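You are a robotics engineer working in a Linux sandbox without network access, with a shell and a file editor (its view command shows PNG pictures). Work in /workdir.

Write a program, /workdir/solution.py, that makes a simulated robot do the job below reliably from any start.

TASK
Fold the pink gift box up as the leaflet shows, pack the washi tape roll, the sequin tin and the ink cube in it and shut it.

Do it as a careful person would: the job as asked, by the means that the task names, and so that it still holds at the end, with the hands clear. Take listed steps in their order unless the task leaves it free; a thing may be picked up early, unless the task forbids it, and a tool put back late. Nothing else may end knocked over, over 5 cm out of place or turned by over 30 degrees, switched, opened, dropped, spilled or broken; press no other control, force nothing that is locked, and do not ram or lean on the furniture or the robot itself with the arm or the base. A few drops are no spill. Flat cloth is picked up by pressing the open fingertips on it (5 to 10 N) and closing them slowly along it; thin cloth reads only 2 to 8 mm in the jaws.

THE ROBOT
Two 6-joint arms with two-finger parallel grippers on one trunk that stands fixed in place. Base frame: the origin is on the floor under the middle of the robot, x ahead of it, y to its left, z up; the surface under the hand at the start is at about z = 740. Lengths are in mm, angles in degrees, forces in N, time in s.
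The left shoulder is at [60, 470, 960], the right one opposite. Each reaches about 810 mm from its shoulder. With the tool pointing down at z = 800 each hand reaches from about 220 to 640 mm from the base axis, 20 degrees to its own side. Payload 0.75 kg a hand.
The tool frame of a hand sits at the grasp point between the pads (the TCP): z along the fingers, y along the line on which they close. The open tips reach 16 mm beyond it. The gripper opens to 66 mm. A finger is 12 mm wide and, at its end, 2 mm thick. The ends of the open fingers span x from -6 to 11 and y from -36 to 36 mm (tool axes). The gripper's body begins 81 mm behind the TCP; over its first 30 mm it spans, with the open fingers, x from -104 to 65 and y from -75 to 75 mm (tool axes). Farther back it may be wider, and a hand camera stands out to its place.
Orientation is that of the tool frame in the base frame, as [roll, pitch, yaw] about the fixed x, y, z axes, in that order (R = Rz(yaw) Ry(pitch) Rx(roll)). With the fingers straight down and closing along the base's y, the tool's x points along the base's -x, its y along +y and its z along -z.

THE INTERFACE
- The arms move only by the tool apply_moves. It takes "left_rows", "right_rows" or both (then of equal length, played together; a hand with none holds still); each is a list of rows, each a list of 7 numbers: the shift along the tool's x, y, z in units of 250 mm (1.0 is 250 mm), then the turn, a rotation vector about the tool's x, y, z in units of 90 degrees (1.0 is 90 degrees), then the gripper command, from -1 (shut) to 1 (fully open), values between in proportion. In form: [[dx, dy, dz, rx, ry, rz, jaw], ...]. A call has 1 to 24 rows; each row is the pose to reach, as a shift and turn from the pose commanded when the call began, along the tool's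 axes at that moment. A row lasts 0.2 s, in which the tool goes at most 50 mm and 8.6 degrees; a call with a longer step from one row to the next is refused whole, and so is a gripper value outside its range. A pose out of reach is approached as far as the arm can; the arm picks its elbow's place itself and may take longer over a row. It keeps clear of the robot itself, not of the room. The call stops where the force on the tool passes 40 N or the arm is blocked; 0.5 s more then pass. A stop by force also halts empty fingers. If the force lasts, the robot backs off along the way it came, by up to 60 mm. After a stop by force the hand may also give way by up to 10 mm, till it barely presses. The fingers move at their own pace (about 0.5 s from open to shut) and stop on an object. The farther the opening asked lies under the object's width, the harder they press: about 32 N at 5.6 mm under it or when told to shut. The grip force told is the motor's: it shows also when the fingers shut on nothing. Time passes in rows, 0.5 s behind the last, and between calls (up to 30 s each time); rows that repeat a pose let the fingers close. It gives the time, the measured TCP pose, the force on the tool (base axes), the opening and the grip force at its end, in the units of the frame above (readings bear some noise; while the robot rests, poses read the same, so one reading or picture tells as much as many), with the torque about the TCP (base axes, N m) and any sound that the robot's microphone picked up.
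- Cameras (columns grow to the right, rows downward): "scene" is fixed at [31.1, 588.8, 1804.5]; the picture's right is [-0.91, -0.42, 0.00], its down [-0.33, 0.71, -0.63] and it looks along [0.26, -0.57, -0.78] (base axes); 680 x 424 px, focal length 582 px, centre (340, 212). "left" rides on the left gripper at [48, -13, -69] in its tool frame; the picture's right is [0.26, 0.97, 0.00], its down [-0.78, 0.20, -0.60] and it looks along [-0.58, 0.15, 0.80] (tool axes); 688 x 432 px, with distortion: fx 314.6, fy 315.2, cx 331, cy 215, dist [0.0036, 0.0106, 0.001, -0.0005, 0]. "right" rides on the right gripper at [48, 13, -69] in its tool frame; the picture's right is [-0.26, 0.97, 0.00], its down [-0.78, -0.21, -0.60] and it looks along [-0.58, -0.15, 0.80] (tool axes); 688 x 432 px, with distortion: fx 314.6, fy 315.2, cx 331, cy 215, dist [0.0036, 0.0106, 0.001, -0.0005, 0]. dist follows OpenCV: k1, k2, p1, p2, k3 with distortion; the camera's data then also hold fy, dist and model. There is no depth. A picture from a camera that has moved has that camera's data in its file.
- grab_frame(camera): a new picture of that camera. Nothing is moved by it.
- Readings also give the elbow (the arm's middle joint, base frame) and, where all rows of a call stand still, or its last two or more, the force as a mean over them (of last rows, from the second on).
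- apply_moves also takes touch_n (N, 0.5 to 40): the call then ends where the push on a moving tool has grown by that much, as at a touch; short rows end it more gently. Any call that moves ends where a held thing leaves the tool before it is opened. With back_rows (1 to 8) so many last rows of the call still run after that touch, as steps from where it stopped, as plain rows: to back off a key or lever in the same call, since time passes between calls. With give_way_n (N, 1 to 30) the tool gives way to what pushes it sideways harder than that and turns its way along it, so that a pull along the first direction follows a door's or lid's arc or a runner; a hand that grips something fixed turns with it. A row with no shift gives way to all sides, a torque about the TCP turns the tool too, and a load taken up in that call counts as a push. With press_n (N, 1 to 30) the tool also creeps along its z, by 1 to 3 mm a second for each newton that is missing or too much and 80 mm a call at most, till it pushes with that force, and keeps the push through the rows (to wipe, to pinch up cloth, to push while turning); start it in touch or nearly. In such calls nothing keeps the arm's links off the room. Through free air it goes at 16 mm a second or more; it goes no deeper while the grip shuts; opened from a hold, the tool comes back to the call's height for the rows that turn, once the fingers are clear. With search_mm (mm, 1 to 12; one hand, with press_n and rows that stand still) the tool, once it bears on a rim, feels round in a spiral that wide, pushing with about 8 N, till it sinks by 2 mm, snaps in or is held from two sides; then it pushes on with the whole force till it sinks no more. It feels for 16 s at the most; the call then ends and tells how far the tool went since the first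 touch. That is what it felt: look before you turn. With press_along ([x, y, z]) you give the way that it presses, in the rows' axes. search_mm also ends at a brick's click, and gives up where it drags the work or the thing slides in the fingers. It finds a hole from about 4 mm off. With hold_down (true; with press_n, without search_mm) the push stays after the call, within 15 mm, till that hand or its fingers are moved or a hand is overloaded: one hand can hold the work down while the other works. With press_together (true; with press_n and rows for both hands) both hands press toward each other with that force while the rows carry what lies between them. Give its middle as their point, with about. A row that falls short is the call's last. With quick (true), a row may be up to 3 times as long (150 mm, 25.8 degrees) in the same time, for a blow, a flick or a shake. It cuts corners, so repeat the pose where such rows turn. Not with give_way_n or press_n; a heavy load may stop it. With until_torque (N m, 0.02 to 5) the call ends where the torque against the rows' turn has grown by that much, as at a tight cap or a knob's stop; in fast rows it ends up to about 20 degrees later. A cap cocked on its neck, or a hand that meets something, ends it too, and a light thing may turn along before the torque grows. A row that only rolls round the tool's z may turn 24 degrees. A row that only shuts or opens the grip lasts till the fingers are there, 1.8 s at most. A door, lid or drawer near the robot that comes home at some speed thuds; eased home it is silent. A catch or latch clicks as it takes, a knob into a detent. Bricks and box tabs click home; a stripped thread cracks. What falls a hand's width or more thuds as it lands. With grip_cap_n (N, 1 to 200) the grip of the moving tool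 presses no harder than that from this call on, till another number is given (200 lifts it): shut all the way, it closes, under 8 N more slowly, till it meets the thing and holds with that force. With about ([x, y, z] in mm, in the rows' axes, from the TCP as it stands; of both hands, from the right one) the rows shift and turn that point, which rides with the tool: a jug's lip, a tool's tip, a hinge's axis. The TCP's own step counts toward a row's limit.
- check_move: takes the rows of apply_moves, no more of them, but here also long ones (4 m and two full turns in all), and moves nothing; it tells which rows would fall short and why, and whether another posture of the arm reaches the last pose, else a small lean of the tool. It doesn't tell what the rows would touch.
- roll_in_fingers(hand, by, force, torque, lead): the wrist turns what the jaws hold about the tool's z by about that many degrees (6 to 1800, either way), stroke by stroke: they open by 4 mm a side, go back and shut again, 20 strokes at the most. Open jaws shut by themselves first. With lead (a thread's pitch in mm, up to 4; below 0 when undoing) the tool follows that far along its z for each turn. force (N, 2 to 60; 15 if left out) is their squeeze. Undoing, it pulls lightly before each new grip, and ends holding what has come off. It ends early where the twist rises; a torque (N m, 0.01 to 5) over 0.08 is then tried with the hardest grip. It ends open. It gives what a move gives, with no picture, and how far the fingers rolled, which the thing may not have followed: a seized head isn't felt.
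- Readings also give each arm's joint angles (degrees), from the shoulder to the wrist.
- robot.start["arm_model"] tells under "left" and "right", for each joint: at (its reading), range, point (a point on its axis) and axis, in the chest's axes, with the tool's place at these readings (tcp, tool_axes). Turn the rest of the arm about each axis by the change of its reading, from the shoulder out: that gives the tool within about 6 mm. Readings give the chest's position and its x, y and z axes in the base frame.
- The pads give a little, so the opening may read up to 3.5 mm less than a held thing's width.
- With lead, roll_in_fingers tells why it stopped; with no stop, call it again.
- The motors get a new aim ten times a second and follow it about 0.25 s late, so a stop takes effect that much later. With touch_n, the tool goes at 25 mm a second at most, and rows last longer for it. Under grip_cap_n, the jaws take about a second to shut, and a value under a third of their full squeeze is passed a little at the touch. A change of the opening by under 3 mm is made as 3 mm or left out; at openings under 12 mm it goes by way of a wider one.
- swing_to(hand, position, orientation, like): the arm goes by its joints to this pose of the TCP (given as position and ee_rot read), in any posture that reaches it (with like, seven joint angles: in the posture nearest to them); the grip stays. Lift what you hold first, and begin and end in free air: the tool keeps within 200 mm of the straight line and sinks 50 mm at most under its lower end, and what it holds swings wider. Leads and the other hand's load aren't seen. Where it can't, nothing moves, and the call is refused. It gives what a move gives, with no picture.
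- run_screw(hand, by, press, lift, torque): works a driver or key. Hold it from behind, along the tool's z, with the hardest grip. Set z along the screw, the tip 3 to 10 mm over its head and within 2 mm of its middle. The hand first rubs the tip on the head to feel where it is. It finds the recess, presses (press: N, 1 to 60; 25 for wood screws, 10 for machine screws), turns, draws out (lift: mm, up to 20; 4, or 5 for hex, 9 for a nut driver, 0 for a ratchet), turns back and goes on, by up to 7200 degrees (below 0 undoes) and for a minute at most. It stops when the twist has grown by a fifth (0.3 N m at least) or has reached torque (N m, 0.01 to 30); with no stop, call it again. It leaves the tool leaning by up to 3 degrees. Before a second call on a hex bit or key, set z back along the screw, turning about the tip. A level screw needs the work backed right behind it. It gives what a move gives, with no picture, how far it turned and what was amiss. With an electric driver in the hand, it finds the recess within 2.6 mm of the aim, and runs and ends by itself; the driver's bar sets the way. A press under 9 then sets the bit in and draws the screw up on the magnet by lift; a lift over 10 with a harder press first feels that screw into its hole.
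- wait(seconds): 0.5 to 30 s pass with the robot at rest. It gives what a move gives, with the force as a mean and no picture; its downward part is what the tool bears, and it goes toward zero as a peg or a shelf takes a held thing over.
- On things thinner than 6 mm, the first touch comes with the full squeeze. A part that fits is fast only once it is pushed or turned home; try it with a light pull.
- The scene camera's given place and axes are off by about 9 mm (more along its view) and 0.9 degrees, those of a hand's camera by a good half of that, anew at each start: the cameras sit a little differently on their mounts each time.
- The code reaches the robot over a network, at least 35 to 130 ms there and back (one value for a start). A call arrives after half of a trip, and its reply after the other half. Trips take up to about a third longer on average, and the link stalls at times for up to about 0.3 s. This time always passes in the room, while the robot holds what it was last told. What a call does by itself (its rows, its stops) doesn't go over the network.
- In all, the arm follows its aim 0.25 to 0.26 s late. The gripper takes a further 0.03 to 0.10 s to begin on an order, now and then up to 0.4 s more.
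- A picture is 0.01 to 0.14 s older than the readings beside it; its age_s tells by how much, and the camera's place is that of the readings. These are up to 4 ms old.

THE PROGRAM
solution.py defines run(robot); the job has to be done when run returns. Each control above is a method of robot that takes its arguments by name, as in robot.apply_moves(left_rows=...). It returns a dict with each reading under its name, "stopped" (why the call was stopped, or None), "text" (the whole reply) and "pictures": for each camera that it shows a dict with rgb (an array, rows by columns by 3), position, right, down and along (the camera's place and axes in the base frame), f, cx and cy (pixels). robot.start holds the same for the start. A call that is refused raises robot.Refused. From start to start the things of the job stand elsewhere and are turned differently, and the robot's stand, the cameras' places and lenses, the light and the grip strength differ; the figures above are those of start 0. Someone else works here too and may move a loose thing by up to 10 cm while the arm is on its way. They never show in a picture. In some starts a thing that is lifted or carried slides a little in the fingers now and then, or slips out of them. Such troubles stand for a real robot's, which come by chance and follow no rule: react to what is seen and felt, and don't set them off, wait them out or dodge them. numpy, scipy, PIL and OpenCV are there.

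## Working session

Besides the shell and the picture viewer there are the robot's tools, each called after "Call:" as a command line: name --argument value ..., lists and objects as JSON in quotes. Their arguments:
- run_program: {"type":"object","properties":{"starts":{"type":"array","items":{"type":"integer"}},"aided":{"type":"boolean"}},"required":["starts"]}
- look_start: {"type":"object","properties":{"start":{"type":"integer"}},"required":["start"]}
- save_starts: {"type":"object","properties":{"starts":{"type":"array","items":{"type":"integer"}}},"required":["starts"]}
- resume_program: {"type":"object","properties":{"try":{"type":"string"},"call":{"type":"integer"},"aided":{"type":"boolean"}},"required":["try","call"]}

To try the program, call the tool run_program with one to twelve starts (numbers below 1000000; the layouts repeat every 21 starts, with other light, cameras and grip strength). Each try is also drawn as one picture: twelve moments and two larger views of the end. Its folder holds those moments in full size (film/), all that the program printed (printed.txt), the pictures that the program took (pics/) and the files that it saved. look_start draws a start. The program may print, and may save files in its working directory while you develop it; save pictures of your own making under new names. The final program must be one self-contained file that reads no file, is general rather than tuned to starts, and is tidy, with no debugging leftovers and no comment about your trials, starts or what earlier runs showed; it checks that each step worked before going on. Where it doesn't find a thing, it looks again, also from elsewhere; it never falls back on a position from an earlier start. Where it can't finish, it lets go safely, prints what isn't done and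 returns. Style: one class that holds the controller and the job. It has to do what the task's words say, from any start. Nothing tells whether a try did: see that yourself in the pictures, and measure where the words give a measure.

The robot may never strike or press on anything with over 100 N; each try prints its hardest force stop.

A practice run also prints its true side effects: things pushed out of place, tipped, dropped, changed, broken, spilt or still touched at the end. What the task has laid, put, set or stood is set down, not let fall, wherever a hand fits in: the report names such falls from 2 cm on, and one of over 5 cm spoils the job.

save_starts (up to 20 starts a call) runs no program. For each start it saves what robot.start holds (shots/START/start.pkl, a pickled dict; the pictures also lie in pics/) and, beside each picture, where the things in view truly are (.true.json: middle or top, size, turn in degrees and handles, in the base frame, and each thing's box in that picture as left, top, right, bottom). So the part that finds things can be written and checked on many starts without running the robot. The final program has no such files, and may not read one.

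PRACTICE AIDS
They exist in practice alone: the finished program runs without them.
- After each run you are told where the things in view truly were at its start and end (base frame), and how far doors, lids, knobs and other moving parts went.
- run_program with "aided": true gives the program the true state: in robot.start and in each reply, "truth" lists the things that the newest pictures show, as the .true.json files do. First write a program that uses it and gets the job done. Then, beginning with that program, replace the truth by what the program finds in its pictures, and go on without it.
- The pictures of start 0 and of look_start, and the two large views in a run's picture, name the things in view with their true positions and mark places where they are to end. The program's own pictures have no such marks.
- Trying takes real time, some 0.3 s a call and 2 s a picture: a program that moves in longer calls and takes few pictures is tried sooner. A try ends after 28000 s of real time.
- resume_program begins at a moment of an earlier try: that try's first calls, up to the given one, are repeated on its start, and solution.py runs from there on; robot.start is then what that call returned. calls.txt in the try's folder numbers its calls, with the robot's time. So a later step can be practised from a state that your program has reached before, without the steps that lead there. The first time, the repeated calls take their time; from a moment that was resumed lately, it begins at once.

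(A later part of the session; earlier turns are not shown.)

```bash
cd /workdir && wc -l *.py && cat geo.py
```

```text
   15 an1.py
   29 an2.py
   10 an3.py
   43 an4.py
   17 an5.py
   29 clear.py
  308 core.py
   56 dev.py
   66 dry.py
   28 e022.py
  107 exp.py
  377 geo.py
  268 job.py
   34 kin.py
   19 off.py
   18 reach.py
   14 rect.py
   32 s_ears.py
   17 sheet.py
   23 solution.py
   12 t1.py
    8 t2.py
   12 tab.py
   18 tab2.py
   54 tmpl.py
   17 top.py
 1631 total
import cv2
import numpy as np
from scipy.ndimage import map_coordinates
from scipy.optimize import least_squares
from scipy.spatial.transform import Rotation

HANDS = ("left", "right")
X, Y, Z = np.eye(3)
TABLE_Z = 740.0

# ---------------------------------------------------------------- poses


def unit(v):
    v = np.asarray(v, float)
    return v / np.maximum(np.linalg.norm(v, axis=-1, keepdims=True), 1e-9)


def rot(axis, degrees=None):
    """Rotation about an axis, or by a rotation vector in degrees."""
    v = np.asarray(axis, float) * (1.0 if degrees is None else degrees)
    return cv2.Rodrigues(np.radians(v))[0]


def rotvec(R):
    return Rotation.from_matrix(R).as_rotvec(degrees=True)


def pose(p=(0, 0, 0), R=np.eye(3)):
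    T = np.eye(4)
    T[:3, :3], T[:3, 3] = R, p
    return T


def inv(T):
    return pose(-T[:3, :3].T @ T[:3, 3], T[:3, :3].T)


def apply(T, points):
    return np.asarray(points, float) @ T[:3, :3].T + T[:3, 3]


def turn_about(point, axis, degrees):
    R = rot(axis, degrees)
    return pose(point - R @ point, R)


def shifted(T, shift):
    return pose(shift) @ T


def blend(A, B, u):
    R = A[:3, :3] @ rot(rotvec(A[:3, :3].T @ B[:3, :3]) * u)
    return pose(A[:3, 3] + (B[:3, 3] - A[:3, 3]) * u, R)


def gap(A, B):
    """Distance and angle between two poses."""
    return (np.linalg.norm(A[:3, 3] - B[:3, 3]),
            np.linalg.norm(rotvec(A[:3, :3].T @ B[:3, :3])))


def on_table(x, y, yaw):
    return pose((x, y, TABLE_Z), rot(Z, yaw))


def aim(heading, lean, roll=0.0):
    """Fingers down, leaned towards a heading; at roll 0 the camera trails."""
    return rot(Z, heading) @ rot(Y, -lean) @ np.diag([-1.0, 1, -1]) @ rot(Z, roll)


# ---------------------------------------------------------------- arms

JOINTS = [0, 1, 3, 4, 5, 6]


def arm_chain(start, hand):
    model = start["arm_model"][hand]
    chest = pose(start["chest position"], np.array(start["chest axes"]).T)
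    tool = Rotation.from_matrix(np.array(model["tool_axes"]).T).as_matrix()
    limits = np.array(model["range"])[JOINTS] + [3, -3]
    limits[2, 0] = 19.0
    return dict(at=np.array(model["at"])[JOINTS], limits=limits,
                points=apply(chest, np.array(model["point"])[JOINTS]),
                axes=unit(np.array(model["axis"])[JOINTS] @ chest[:3, :3].T),
                tool=chest @ pose(model["tcp"], tool))


def forward(chain, q):
    """The tool's pose and its Jacobian (mm and rad, per rad) at joint angles q."""
    T, points, axes = np.eye(4), [], []
    for point, axis, angle in zip(chain["points"], chain["axes"], q - chain["at"]):
        points.append(apply(T, point))
        axes.append(T[:3, :3] @ axis)
        T = T @ turn_about(point, axis, angle)
    T = T @ chain["tool"]
    return T, np.vstack([np.cross(axes, T[:3, 3] - points).T, np.transpose(axes)])


def inverse(chain, goal, q):
    """Joint angles near q for a tool pose, and by how much they miss it."""
    weight = np.array([1, 1, 1, 200, 200, 200.0])
    for _ in range(60):
        T, J = forward(chain, q)
        error = np.r_[goal[:3, 3] - T[:3, 3],
                      np.radians(rotvec(goal[:3, :3] @ T[:3, :3].T))] * weight
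        if np.linalg.norm(error) < 0.02:
            break
        J = J * weight[:, None]
        step = np.degrees(np.linalg.solve(J.T @ J + 9 * np.eye(6), J.T @ error))
        q = np.clip(q + step * min(1, 15 / np.abs(step).max()), *chain["limits"].T)
    return q, np.linalg.norm(error)


# ---------------------------------------------------------------- the box
# Box frame: origin on the table under the middle of the floor, y towards the
# front wall, x towards the far side wall.

CARD = 3.0


def both_halves(half):
    return half + [(-x, y) for x, y in half[::-1]]


def box_panels():
    """name: (parent, point on the crease, crease axis, flat outline)."""
    panels = {
        "floor": (None, None, None, both_halves([(81.5, -71.5), (81.5, 71.5)])),
        "front": ("floor", (0, 71.5), X, both_halves([(81.5, 71.5), (81.5, 116.8)])),
        "rim": ("front", (0, 116.8), X, both_halves([(79, 116.8), (79, 123.3)])),
        "inner": ("rim", (0, 123.3), X, both_halves(
            [(79, 123.3), (76.7, 166.3), (64, 166.3), (62, 168.8), (28, 168.8), (26, 166.3)])),
        "back": ("floor", (0, -71.5), -X, both_halves([(81.5, -116.6), (81.5, -71.5)])),
        "lid": ("back", (0, -116.6), -X, both_halves([(77.8, -249.8), (77.8, -116.6)])),
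        "flap": ("lid", (0, -249.8), -X, both_halves([(60, -285), (72, -249.8)])),
    }
    for side, s in (("far", 1), ("near", -1)):
        for name, parent, point, axis, outline in (
            ("side", "floor", (81.5, 0), -s * Y,
             [(81.5, -68.2), (126.6, -68.2), (126.6, 68.2), (81.5, 68.2)]),
            ("front ear", side + " side", (0, 68.2), X,
             [(84.5, 68.2), (124.6, 68.2), (124.6, 106.8), (115.6, 126.8), (84.5, 126.8)]),
            ("back ear", side + " side", (0, -68.2), -X,
             [(84.5, -120), (114.5, -120), (124.6, -101), (124.6, -68.2), (84.5, -68.2)]),
            ("wing", "lid", (77.1, 0), -s * Y,
             [(77.1, -241), (114, -227), (114, -163), (108, -148), (99, -135), (87, -125),
              (77.1, -122)]),
        ):
            panels[side + " " + name] = (parent, (s * point[0], point[1]), axis,
                                         [(s * x, y) for x, y in outline][::s])
    return panels


PANELS = box_panels()
FLAT = dict.fromkeys(list(PANELS)[1:], 0.0)


def panel_poses(angles):
    """For each panel, the map from the flat blank into the folded box frame."""
    poses = {"floor": np.eye(4)}
    for name, (parent, point, axis, _) in PANELS.items():
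        if parent:
            poses[name] = poses[parent] @ turn_about(np.r_[point, CARD / 2], axis, angles[name])
    return poses


def within(outline, points, margin=0.0):
    """Which 2-d points lie in an anticlockwise convex outline, grown by a margin."""
    a = np.asarray(outline, float)
    d = unit(np.roll(a, -1, 0) - a)
    out = np.c_[d[:, 1], -d[:, 0]]
    return (points @ out.T - (a * out).sum(1) <= margin).all(-1)


HULLS = {name: cv2.convexHull(np.float32(p[3]))[:, 0].astype(float) for name, p in PANELS.items()}


def outline_samples(step=3.0):
    """Per panel: points on its rim, the rim's direction, and which lie on a crease."""
    samples = {}
    for name, (_, _, _, outline) in PANELS.items():
        kin = [n for n, p in PANELS.items() if p[0] == name or n == PANELS[name][0]]
        points, along = [], []
        for a, b in zip(np.array(outline, float), np.roll(outline, -1, 0)):
            length = np.linalg.norm(b - a)
            for u in np.arange(2.5, length - 2, step):
                points.append(a + (b - a) * u / length)
                along.append((b - a) / length)
        points, along = np.array(points), np.array(along)
        beyond = points + np.c_[along[:, 1], -along[:, 0]]
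        crease = np.any([within(HULLS[n], beyond) for n in kin], 0)
        samples[name] = (np.c_[points, np.full(len(points), CARD / 2)],
                         np.c_[along, np.zeros(len(points))], crease)
    return samples


RIMS = outline_samples()


def first_hit(poses, eye, targets, skip=None):
    """Where the rays from an eye first meet card; 1 is at the target, inf nowhere."""
    nearest = np.full(len(targets), np.inf)
    for name, T in poses.items():
        if name == skip:
            continue
        back = inv(T)
        origin = apply(back, eye)
        rays = apply(back, targets) - origin
        rise = np.where(np.abs(rays[:, 2]) < 1e-6, 1e-6, rays[:, 2])
        for height in (0.0, CARD):
            u = (height - origin[2]) / rise
            hit = (u > 0) & within(HULLS[name], origin[:2] + u[:, None] * rays[:, :2])
            nearest = np.where(hit, np.minimum(nearest, u), nearest)
    return nearest


# ---------------------------------------------------------------- pictures

MOUNT = {
    "left": pose((47.7, -12.5, -70.2), np.transpose(
        [(.2556, .9668, .0005), (-.7757, .2056, -.5967), (-.5770, .1521, .8025)])),
    "right": pose((47.7, 12.7, -69.0), np.transpose(
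        [(-.2571, .9664, 0), (-.7757, -.2063, -.5964), (-.5764, -.1533, .8027)])),
}


def project(lens, local):
    depth = np.maximum(local[..., 2], 1e-3)
    x, y = np.clip(local[..., 0] / depth, -4, 4), np.clip(local[..., 1] / depth, -4, 4)
    k1, k2, p1, p2, _ = lens.get("dist", np.zeros(5))
    r = x * x + y * y
    grow = 1 + k1 * r + k2 * r * r
    u = x * grow + 2 * p1 * x * y + p2 * (r + 2 * x * x)
    v = y * grow + 2 * p2 * x * y + p1 * (r + 2 * y * y)
    return np.stack([lens["f"] * u + lens["cx"], lens.get("fy", lens["f"]) * v + lens["cy"]], -1)


def sample(image, pixels):
    return map_coordinates(image, [pixels[..., 1], pixels[..., 0]], order=1, cval=np.nan)


def analyse(picture):
    """A picture with its brightness (1 is the table) and its pinkness (1 is the card)."""
    rgb = cv2.GaussianBlur(picture["rgb"].astype(np.float32), (0, 0), 0.7)
    logs = np.log(rgb + 12)
    level = rgb.mean(2)
    magenta = logs[..., 0] + logs[..., 2] - 2 * logs[..., 1]
    white = np.percentile(level, 92)
    light = rgb.max(2) / white
    view = dict(picture, light=light, grey=logs.mean(2), logs=logs)
    view["pink"] = (magenta - min(np.percentile(magenta[light > 0.6], 15), 0.05)) / 0.4
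    return view


def step_edges(image, pixels, normals, reach):
    """Along each normal: where the image falls most steeply, and by how much."""
    s = np.arange(-reach - 1.5, reach + 1.6, 0.5)
    profile = sample(image, pixels[:, None] + normals[:, None] * s[None, :, None])
    fall = np.nan_to_num(profile[:, :-6] - profile[:, 6:])
    near = 1 - 0.25 * (s[3:-3] / reach) ** 2
    k = np.clip((fall * near).argmax(1), 1, fall.shape[1] - 2)
    a, b, c = (fall[np.arange(len(k)), k + i] for i in (-1, 0, 1))
    offset = s[k + 3] + 0.25 * np.clip((a - c) / np.minimum(a - 2 * b + c, -1e-9), -2, 2)
    return pixels + normals * offset[:, None], b


def image_normals(lens, local, along, outward):
    pixels = project(lens, local)
    tangent = unit(project(lens, local + 0.2 * along) - pixels)
    normals = np.c_[tangent[:, 1], -tangent[:, 0]]
    side = ((project(lens, local + 0.2 * outward) - pixels) * normals).sum(1)
    return pixels, normals * np.where(side < 0, -1, 1)[:, None]


def card_edges(view, camera, angles, reach, names=PANELS):
    """Match the card's outline, seen from a camera pose in the box frame.

    Gives (panel, flat points, pixels, normals) for each panel with matches.
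    """
    poses, to_camera, matches = panel_poses(angles), inv(camera), []
    for name in names:
        points, along, crease = RIMS[name]
        eye = apply(inv(poses[name]), camera[:3, 3])
        out = np.cross(along, Z)
        rays = points - eye
        side = unit(np.cross(along, rays))
        side *= np.where((side * out).sum(1) < 0, -1, 1)[:, None]
        points = points + np.where(crease[:, None], side, Z * np.sign(side[:, 2:])) * CARD / 2
        placed = apply(poses[name], points)
        spread = (reach + 2) * np.linalg.norm(rays, axis=1, keepdims=True) / view["f"]
        clear = np.ones(len(points), bool)
        for away in (0.8, spread):
            clear &= np.isinf(first_hit(poses, camera[:3, 3], apply(poses[name], points + side * away)))
        T = to_camera @ poses[name]
        local = apply(to_camera, placed)
        clear &= local[:, 2] > 25
        if not clear.any():
            continue
        pixels, normals = image_normals(view, local[clear], along[clear] @ T[:3, :3].T,
                                        side[clear] @ T[:3, :3].T)
        found, fall = step_edges(view["pink"], pixels, normals, reach)
        inner, outer = found - 3 * normals, found + 3 * normals
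        good = ((fall > 0.25) & (sample(view["pink"], inner) > 0.5)
                & (sample(view["pink"], outer) < 0.5)
                & (sample(view["light"], inner) > 0.4) & (sample(view["light"], outer) > 0.4))
        if good.any():
            matches.append((name, points[clear][good], found[good], normals[good]))
    return matches


def edge_errors(view, camera, poses, matches):
    to_camera = inv(camera)
    errors = [((project(view, apply(to_camera @ poses[name], points)) - found) * normals).sum(1)
              for name, points, found, normals in matches]
    return np.concatenate(errors + [[]])


def softened(errors, scale):
    """Errors reshaped so that least squares on them ignores outliers."""
    return np.sign(errors) * np.sqrt(np.log1p((errors / scale) ** 2))


def finger_outline(opening):
    """Points, directions and outward normals of the fingers' outline near the tips."""
    points, along, outward = [], [], []
    for s in (-1, 1):
        y = s * (opening / 2 + 0.3)
        for u in np.arange(2.0, 24, 2):
            points += [(-2 - 0.19 * u, y, 16.3 - u), (8.1 + 0.21 * u, y + s * (1.3 + 0.43 * u), 16.3 - u)]
            along += [(-0.19, 0, -1), (0.21, s * 0.43, -1)]
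            outward += [-X, X]
        for x in np.linspace(0, 6, 8):
            points.append((x, y, 16.3))
            along.append(X)
            outward.append(Z)
    return np.array(points), np.array(along), np.array(outward)


def nudged(T, change):
    """A pose shifted and turned in place by a 6-vector (mm, degrees)."""
    return pose(T[:3, 3] + change[:3], rot(change[3:6]) @ T[:3, :3])


def table_view(view, camera, layer, height, cell, corner=(150, -480), size=(600, 880)):
    """A layer of a picture mapped onto a level grid (rows x, columns y); NaN if unseen."""
    x, y = (c + np.arange(0, n, cell) for c, n in zip(corner, size))
    grid = np.stack(np.broadcast_arrays(x[:, None], y[None], TABLE_Z + height), -1)
    local = apply(inv(camera), grid)
    return np.where(local[..., 2] > 25, sample(layer, project(view, local)), np.nan), x, y


def find_blank(views):
    """Rough place (x, y, yaw) of the flat blank in (view, camera) pairs, and the match."""
    cell, votes = 4.0, 0.0
    for view, camera in views:
        layer = np.where(view["light"] > 0.4, np.where(view["pink"] > 0.5, 1.0, -1.0), 0.0)
        grid, xs, ys = table_view(view, camera, layer, CARD, cell)
        votes = votes + np.nan_to_num(grid)
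    votes = np.float32(np.clip(votes, -1, 1))
    half, best = 85, (-np.inf, None)
    for yaw in np.arange(-60, 60.1, 1.5):
        shape = np.zeros((2 * half + 1, 2 * half + 1), np.float32)
        for hull in HULLS.values():
            corners = (hull @ rot(Z, yaw)[:2, :2].T)[:, ::-1] / cell + half
            cv2.fillConvexPoly(shape, np.int32(corners * 16), 1.0, shift=4)
        kernel = 2 * shape - cv2.dilate(shape, np.ones((13, 13)))
        score = cv2.filter2D(votes, -1, kernel, borderType=cv2.BORDER_CONSTANT) / np.abs(kernel).sum()
        i, j = np.unravel_index(score.argmax(), score.shape)
        if score[i, j] > best[0]:
            best = (score[i, j], np.array([xs[i], ys[j], yaw]))
    return best[1], best[0]


def finger_at(R, point, side=0.0):
    """The tool pose that puts a fingertip, so far off the tool's middle, at a point."""
    return pose(np.asarray(point, float) - R @ (3, side, 16.3), R)
```

```bash
cd /workdir && cat core.py
```

```text
from collections import namedtuple
from geo import *

STICTION = np.array([0.13, 0.8, 0.45, 0.2, 0.2, 0.2])
STIFFNESS = np.array([90, 265, 227, 25, 37, 20.0])
SIGN = {"left": 1, "right": -1}


Stop = namedtuple("Stop", "pose load jaw firm", defaults=((), None, None))


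class Failed(Exception):
    """A step of the job that could not be done."""


class Job:
    def __init__(self, robot):
        self.robot = robot
        self.chain = {h: arm_chain(robot.start, h) for h in HANDS}
        self.offset = {h: np.zeros(6) for h in HANDS}
        self.mount = dict(MOUNT)
        self.jaw = {h: robot.start[h + "_opening"] for h in HANDS}
        self.lead = {h: np.zeros(6) for h in HANDS}
        self.load = {h: np.zeros(6) for h in HANDS}
        self.q, self.aimed, self.order = {}, {}, {}
        self.read(robot.start)
        for hand in HANDS:
            self.anchor(hand)
        self.box, self.angles = None, dict(FLAT)

    # ------------------------------------------------------------ moving

    def read(self, reply):
        self.reply = reply
        for hand in HANDS:
            R = Rotation.from_euler("xyz", reply[hand + "_ee_rot"], degrees=True).as_matrix()
            told = np.array(reply[hand + "_joint angles"])[JOINTS]
            q, miss = inverse(self.chain[hand], pose(reply[hand + "_position"], R), told)
            self.q[hand] = q if miss < 1 and np.abs(q - told).max() < 1 else told

    def anchor(self, hand):
        """Take the arm to be resting, with the load that is planned for it, where it is read."""
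        self.aimed[hand] = self.q[hand].copy()
        self.order[hand] = self.q[hand] + self.lead[hand] + self.strain(hand, self.q[hand], self.load[hand])

    def strain(self, hand, q, load):
        """How far the soft joints give under a force (N) and torque (N mm) at the tool."""
        return np.degrees(load @ forward(self.chain[hand], q)[1] / 1000 / STIFFNESS)

    def exerted(self, hand, q, strain):
        """The force at the tool for which the motors work when the joints give so far."""
        J = forward(self.chain[hand], q)[1] * [[1], [1], [1], [100], [100], [100]]
        return np.linalg.solve(J @ J.T + 100 * np.eye(6), J @ (np.radians(strain) * STIFFNESS * 1000))[:3]

    def tool(self, hand, q=None):
        q = self.q[hand] if q is None else q
        return forward(self.chain[hand], q + self.offset[hand])[0]

    def joints_for(self, hand, goal, near=None):
        near = self.aimed[hand] if near is None else near
        q, miss = inverse(self.chain[hand], goal, near + self.offset[hand])
        return q - self.offset[hand], miss

    def effort(self, hand, path):
        """How hard a path is to follow from the best posture for its start, and that posture."""
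        best = (np.inf, None)
        q, _ = self.joints_for(hand, path[0], np.array([55, 30, 70, 0, 40, 0.0]))
        poses = [blend(a, b, u) for a, b in zip(path, path[1:])
                 for u in np.linspace(0, 1, int(gap(a, b)[1] / 12) + 2)[1:]]
        for flip in (0, 180, -180):
            for turn in (0, 360, -360):
                start = q * [1, 1, 1, 1, -1 if flip else 1, 1] + [0, 0, 0, flip, 0, turn - flip]
                if np.abs(start).max() > 200:
                    continue
                start, miss = self.joints_for(hand, path[0], start)
                cost, last = 0.3 * np.abs(start - self.aimed[hand]).sum() + abs(start[3]), start
                stretch = 50 - start[2]
                for goal in poses:
                    if miss > 3:
                        break
                    following, miss = self.joints_for(hand, goal, last)
                    cost, last = cost + np.abs(following - last).sum(), following
                    stretch = max(stretch, 50 - last[2])
                cost += 8 * max(stretch, 0)
                if miss <= 3 and cost < best[0]:
                    best = (cost, start)
        return best

    def choose(self, hand, choices, path_for, penalty=lambda choice: 0):
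        """The choice whose path the arm follows most easily, and the posture to start in."""
        rated = [self.effort(hand, path_for(choice)) for choice in choices]
        best = np.argmin([cost + penalty(choice) for (cost, _), choice in zip(rated, choices)])
        if rated[best][1] is None:
            raise Failed(f"the {hand} hand cannot reach {path_for(choices[0])[0][:3, 3].round()}")
        return choices[best], rated[best][1]

    def posture(self, hand, *path):
        return self.choose(hand, [path], list)[1]

    def plan(self, hand, path, speed):
        """Joint angles a row apart along a path, with the leads for friction and push.

        A path holds tool poses, pairs of a pose and the force to exert there, or
        joint angles to swing to.
        """
        q, lead, load, jaw = self.aimed[hand], self.lead[hand], self.load[hand], self.jaw[hand]
        steps = []
        for goal, force, opening, firm in (p if isinstance(p, Stop) else Stop(p) for p in path):
            force, opening = np.r_[force, np.zeros(6)][:6], jaw if opening is None else opening
            first, here, swing = q, self.tool(hand, q), goal.ndim == 1
            u, stride = 0.0, 1.0
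            while u < 1:
                v = min(1.0, u + stride)
                following, miss = ((first + (goal - first) * v, 0) if swing else
                                   self.joints_for(hand, blend(here, goal, v), q))
                distance, angle = gap(self.tool(hand, q), self.tool(hand, following))
                excess = max(distance / (0.2 * speed), angle / min(6.5, 0.08 * speed),
                             np.abs(following - q).max() / 10, abs(opening - jaw) * (v - u) / 16,
                             np.linalg.norm((force - load)[:3]) * (v - u) / 4)
                if excess > 1 and v - u > 0.004:
                    stride = (v - u) / min(excess * 1.05, 4)
                    continue
                if miss > 8 or excess > 1.2:
                    raise Failed(f"the {hand} hand cannot reach {goal[:3, 3].round()}")
                lead = np.clip(lead + 12 * (following - q), -STICTION, STICTION)
                q, u, now = following, v, load + (force - load) * v
                if firm:
                    push = -self.exerted(hand, q, lead + self.strain(hand, q, now))[2]
                    now[2] += push - np.clip(push, *firm)
                last = steps[-1][2] if steps else self.load[hand]
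                for share in np.linspace(0, 1, int(abs(now[2] - last[2]) / 6) + 2)[1:]:
                    steps.append((q, lead, last + (now - last) * share, jaw + (opening - jaw) * v))
                stride *= min(2, 0.95 / max(excess, 0.1))
            load, jaw = force, opening
        for i in range(len(steps) - 2, -1, -1):
            if abs(steps[i][3] - steps[i + 1][3]) < 3.2:
                steps[i] = (*steps[i][:3], steps[i + 1][3])
        return steps

    def move(self, speed=140, jaw=None, free=True, rest=1, options=None, **paths):
        """Take one or both hands along their paths; true unless something stopped them."""
        self.jaw.update(jaw or {})
        plans = {hand: self.plan(hand, path, speed) for hand, path in paths.items()}
        count = max(map(len, plans.values())) + rest
        for first in range(0, count, 24):
            rows = {}
            for hand, plan in plans.items():
                base = inv(forward(self.chain[hand], self.order[hand])[0])
                rows[hand + "_rows"] = []
                for i in range(first, min(count, first + 24)):
                    q, lead, self.load[hand], self.jaw[hand] = plan[min(i, len(plan) - 1)]
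                    strain = self.strain(hand, q, self.load[hand])
                    step = base @ forward(self.chain[hand], q + lead + strain)[0]
                    rows[hand + "_rows"].append(
                        [*step[:3, 3] / 250, *rotvec(step[:3, :3]) / 90,
                         min(self.jaw[hand] / 33 - 1, 1.0) if self.jaw[hand] >= 12 else -1.0])
                self.aimed[hand], self.lead[hand], self.order[hand] = q, lead, q + lead + strain
            self.read(self.robot.apply_moves(**rows, **(options or {})))
            stopped = self.reply["stopped"] or "out of reach" in self.reply["text"]
            if stopped:
                break
        for hand in plans:
            if stopped:
                self.lead[hand], self.load[hand] = np.zeros(6), np.zeros(6)
            if stopped or (free and not self.load[hand].any()):
                self.anchor(hand)
        return not stopped

    def settle(self, hand, goal, within=0.8):
        """Bring a hand accurately to a pose."""
        for _ in range(4):
            distance, angle = gap(self.tool(hand), goal)
            if distance < within and angle < 1:
                break
            self.anchor(hand)
            self.move(speed=60, **{hand: [Stop(goal, self.load[hand])]})

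    # ------------------------------------------------------------ seeing

    def look(self, hand):
        view = analyse(self.robot.grab_frame(camera=hand)["pictures"][hand])
        view.update(hand=hand, q=self.q.get(hand), opening=self.reply.get(hand + "_opening"))
        return view

    def camera(self, view):
        hand = view.get("hand")
        if hand in HANDS:
            return self.tool(hand, view["q"]) @ self.mount[hand]
        return pose(view["position"], np.transpose([view["right"], view["down"], view["along"]]))

    def viewpoint(self, hand, target, R, distance):
        """The tool pose that shows a target in the clear part of the picture."""
        sight = unit([-0.36, 0.1 * SIGN[hand], 0.93])
        return pose(target - R @ (MOUNT[hand][:3, 3] + distance * sight), R)

    def fit_mount(self, hand, views):
        """Place the camera on the hand from the outline of the open fingers."""
        grey = np.max([v["light"] for v in views], 0)
        points, along, outward = finger_outline(np.median([v["opening"] for v in views]))
        shift = np.zeros(3)
        for reach in (40, 25, 12, 6, 3):
            T = inv(shifted(MOUNT[hand], shift))
            pixels, normals = image_normals(views[0], apply(T, points), along @ T[:3, :3].T,
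                                            outward @ T[:3, :3].T)
            found, rise = step_edges(-np.minimum(grey, 0.7), pixels, normals, reach)
            good = rise > 0.12

            def errors(mount):
                offsets = project(views[0], apply(inv(mount), points)) - found
                return (offsets * normals).sum(1)[good]

            shift = least_squares(lambda s: np.r_[softened(
                errors(shifted(MOUNT[hand], s)), reach / 4), s / 10], shift).x
        return shift, errors

    def calibrate(self, views, place):
        """Fit joint offsets, camera mounts and the blank's place to pictures of it."""
        fingers, x = {}, np.r_[np.zeros(24), place]
        for k, hand in enumerate(HANDS):
            x[12 * k + 6:12 * k + 9], fingers[hand] = self.fit_mount(
                hand, [v for v in views if v["hand"] == hand])
        spread = np.tile([0.7, 0.7, 0.7, 2.5, 2.5, 2.5, 5, 5, 5, 0.5, 0.5, 0.5], 2)
        poses = panel_poses(FLAT)

        def adopt(x):
            for k, hand in enumerate(HANDS):
                self.offset[hand] = x[12 * k:12 * k + 6]
                self.mount[hand] = nudged(MOUNT[hand], x[12 * k + 6:12 * k + 12])
            self.box = on_table(*x[24:])

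        def errors(x):
            adopt(x)
            seen = [softened(edge_errors(v, inv(self.box) @ self.camera(v), poses, m), scale) / 2
                    for v, m in zip(views, matches)]
            return np.concatenate(seen + [softened(fingers[h](self.mount[h]), 0.5) for h in HANDS]
                                  + [x[:24] / spread])

        adopt(x)
        matches = [self.lock_on(view)[1] for view in views]
        for scale in (8, 2, 0.7, 0.7):
            x = least_squares(errors, x, max_nfev=8).x
            adopt(x)
            if scale < 1:
                matches = [card_edges(v, inv(self.box) @ self.camera(v), FLAT, 4) for v in views]
        return [edge_errors(v, inv(self.box) @ self.camera(v), poses, m) for v, m in zip(views, matches)]

    def lock_on(self, view):
        """Match the flat blank in one picture whose camera is known only roughly."""
        camera = self.camera(view)
        place, score = find_blank([(view, camera)])
        start = inv(on_table(*place)) @ camera
        poses, change = panel_poses(FLAT), np.zeros(6)
        for reach in (20, 12, 8, 4):
            matches = card_edges(view, nudged(start, change), FLAT, reach)
            change = least_squares(lambda c: np.r_[
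                softened(edge_errors(view, nudged(start, c), poses, matches), reach / 5),
                c / [5, 5, 5, 1.5, 1.5, 1.5]], change, max_nfev=10).x
        return nudged(start, change), matches

    def survey(self):
        first = [dict(analyse(p), hand=h, q=self.q.get(h)) for h, p in self.robot.start["pictures"].items()]
        place, score = find_blank([(v, self.camera(v)) for v in first])
        box, views = on_table(*place), []
        for hand in HANDS:
            s, other = SIGN[hand], HANDS[SIGN[hand] > 0]
            self.move(**{other: [pose((330, -s * 290, 980), aim(s * 40, 15))]}, jaw={other: 66})
            for heading, lean, roll, distance, y in ((50, 12, 0, 290, -30), (55, 25, 70, 270, -20),
                                                     (55, 25, -70, 270, -20), (80, 35, 0, 220, -20),
                                                     (25, 20, 20, 200, 0)):
                target = apply(box, (0, y - 45 * (s < 0), 0))
                goal = self.viewpoint(hand, target, aim(-s * heading, lean, s * roll), distance)
                while self.joints_for(hand, goal)[1] > 0.5:
                    goal = shifted(goal, 10 * unit(self.chain[hand]["points"][1] - goal[:3, 3]))
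                self.move(**{hand: [goal]}, jaw={hand: 66})
                views.append(self.look(hand))
        return views, place

    def locate(self, views, free=(), reaches=(28, 16, 8, 4, 4)):
        """Fit the box's place, and the angles of the named creases, to pictures."""
        cameras, before = [self.camera(v) for v in views], dict(self.angles)
        first = np.r_[self.box[:2, 3], rotvec(self.box[:3, :3])[2], [before[n] for n in free]]
        spread = np.r_[30, 30, 10, np.full(len(free), 15)]

        def adopt(x):
            self.box, self.angles = on_table(*x[:3]), {**before, **dict(zip(free, x[3:]))}

        def errors(x):
            adopt(x)
            poses = panel_poses(self.angles)
            return np.concatenate([edge_errors(v, inv(self.box) @ c, poses, m)
                                   for v, c, m in zip(views, cameras, matches)])

        x = first
        for reach in reaches:
            matches = [card_edges(v, inv(self.box) @ c, self.angles, reach) for v, c in zip(views, cameras)]
            x = least_squares(lambda x: np.r_[softened(errors(x), reach / 4), (x - first) / spread],
                              x, max_nfev=8).x
            adopt(x)
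        return errors(x), matches

    def lookout(self, hand):
        s = SIGN[hand]
        heading = rotvec(self.box[:3, :3])[2] - s * 62
        return self.viewpoint(hand, apply(self.box, (0, s * 25, 10)), aim(heading, 22), 290)

    def inspect(self, free=()):
        self.move(**{h: [Stop(self.posture(h, self.lookout(h)), jaw=66)] for h in HANDS})
        return self.locate([self.look(h) for h in HANDS], free)
```

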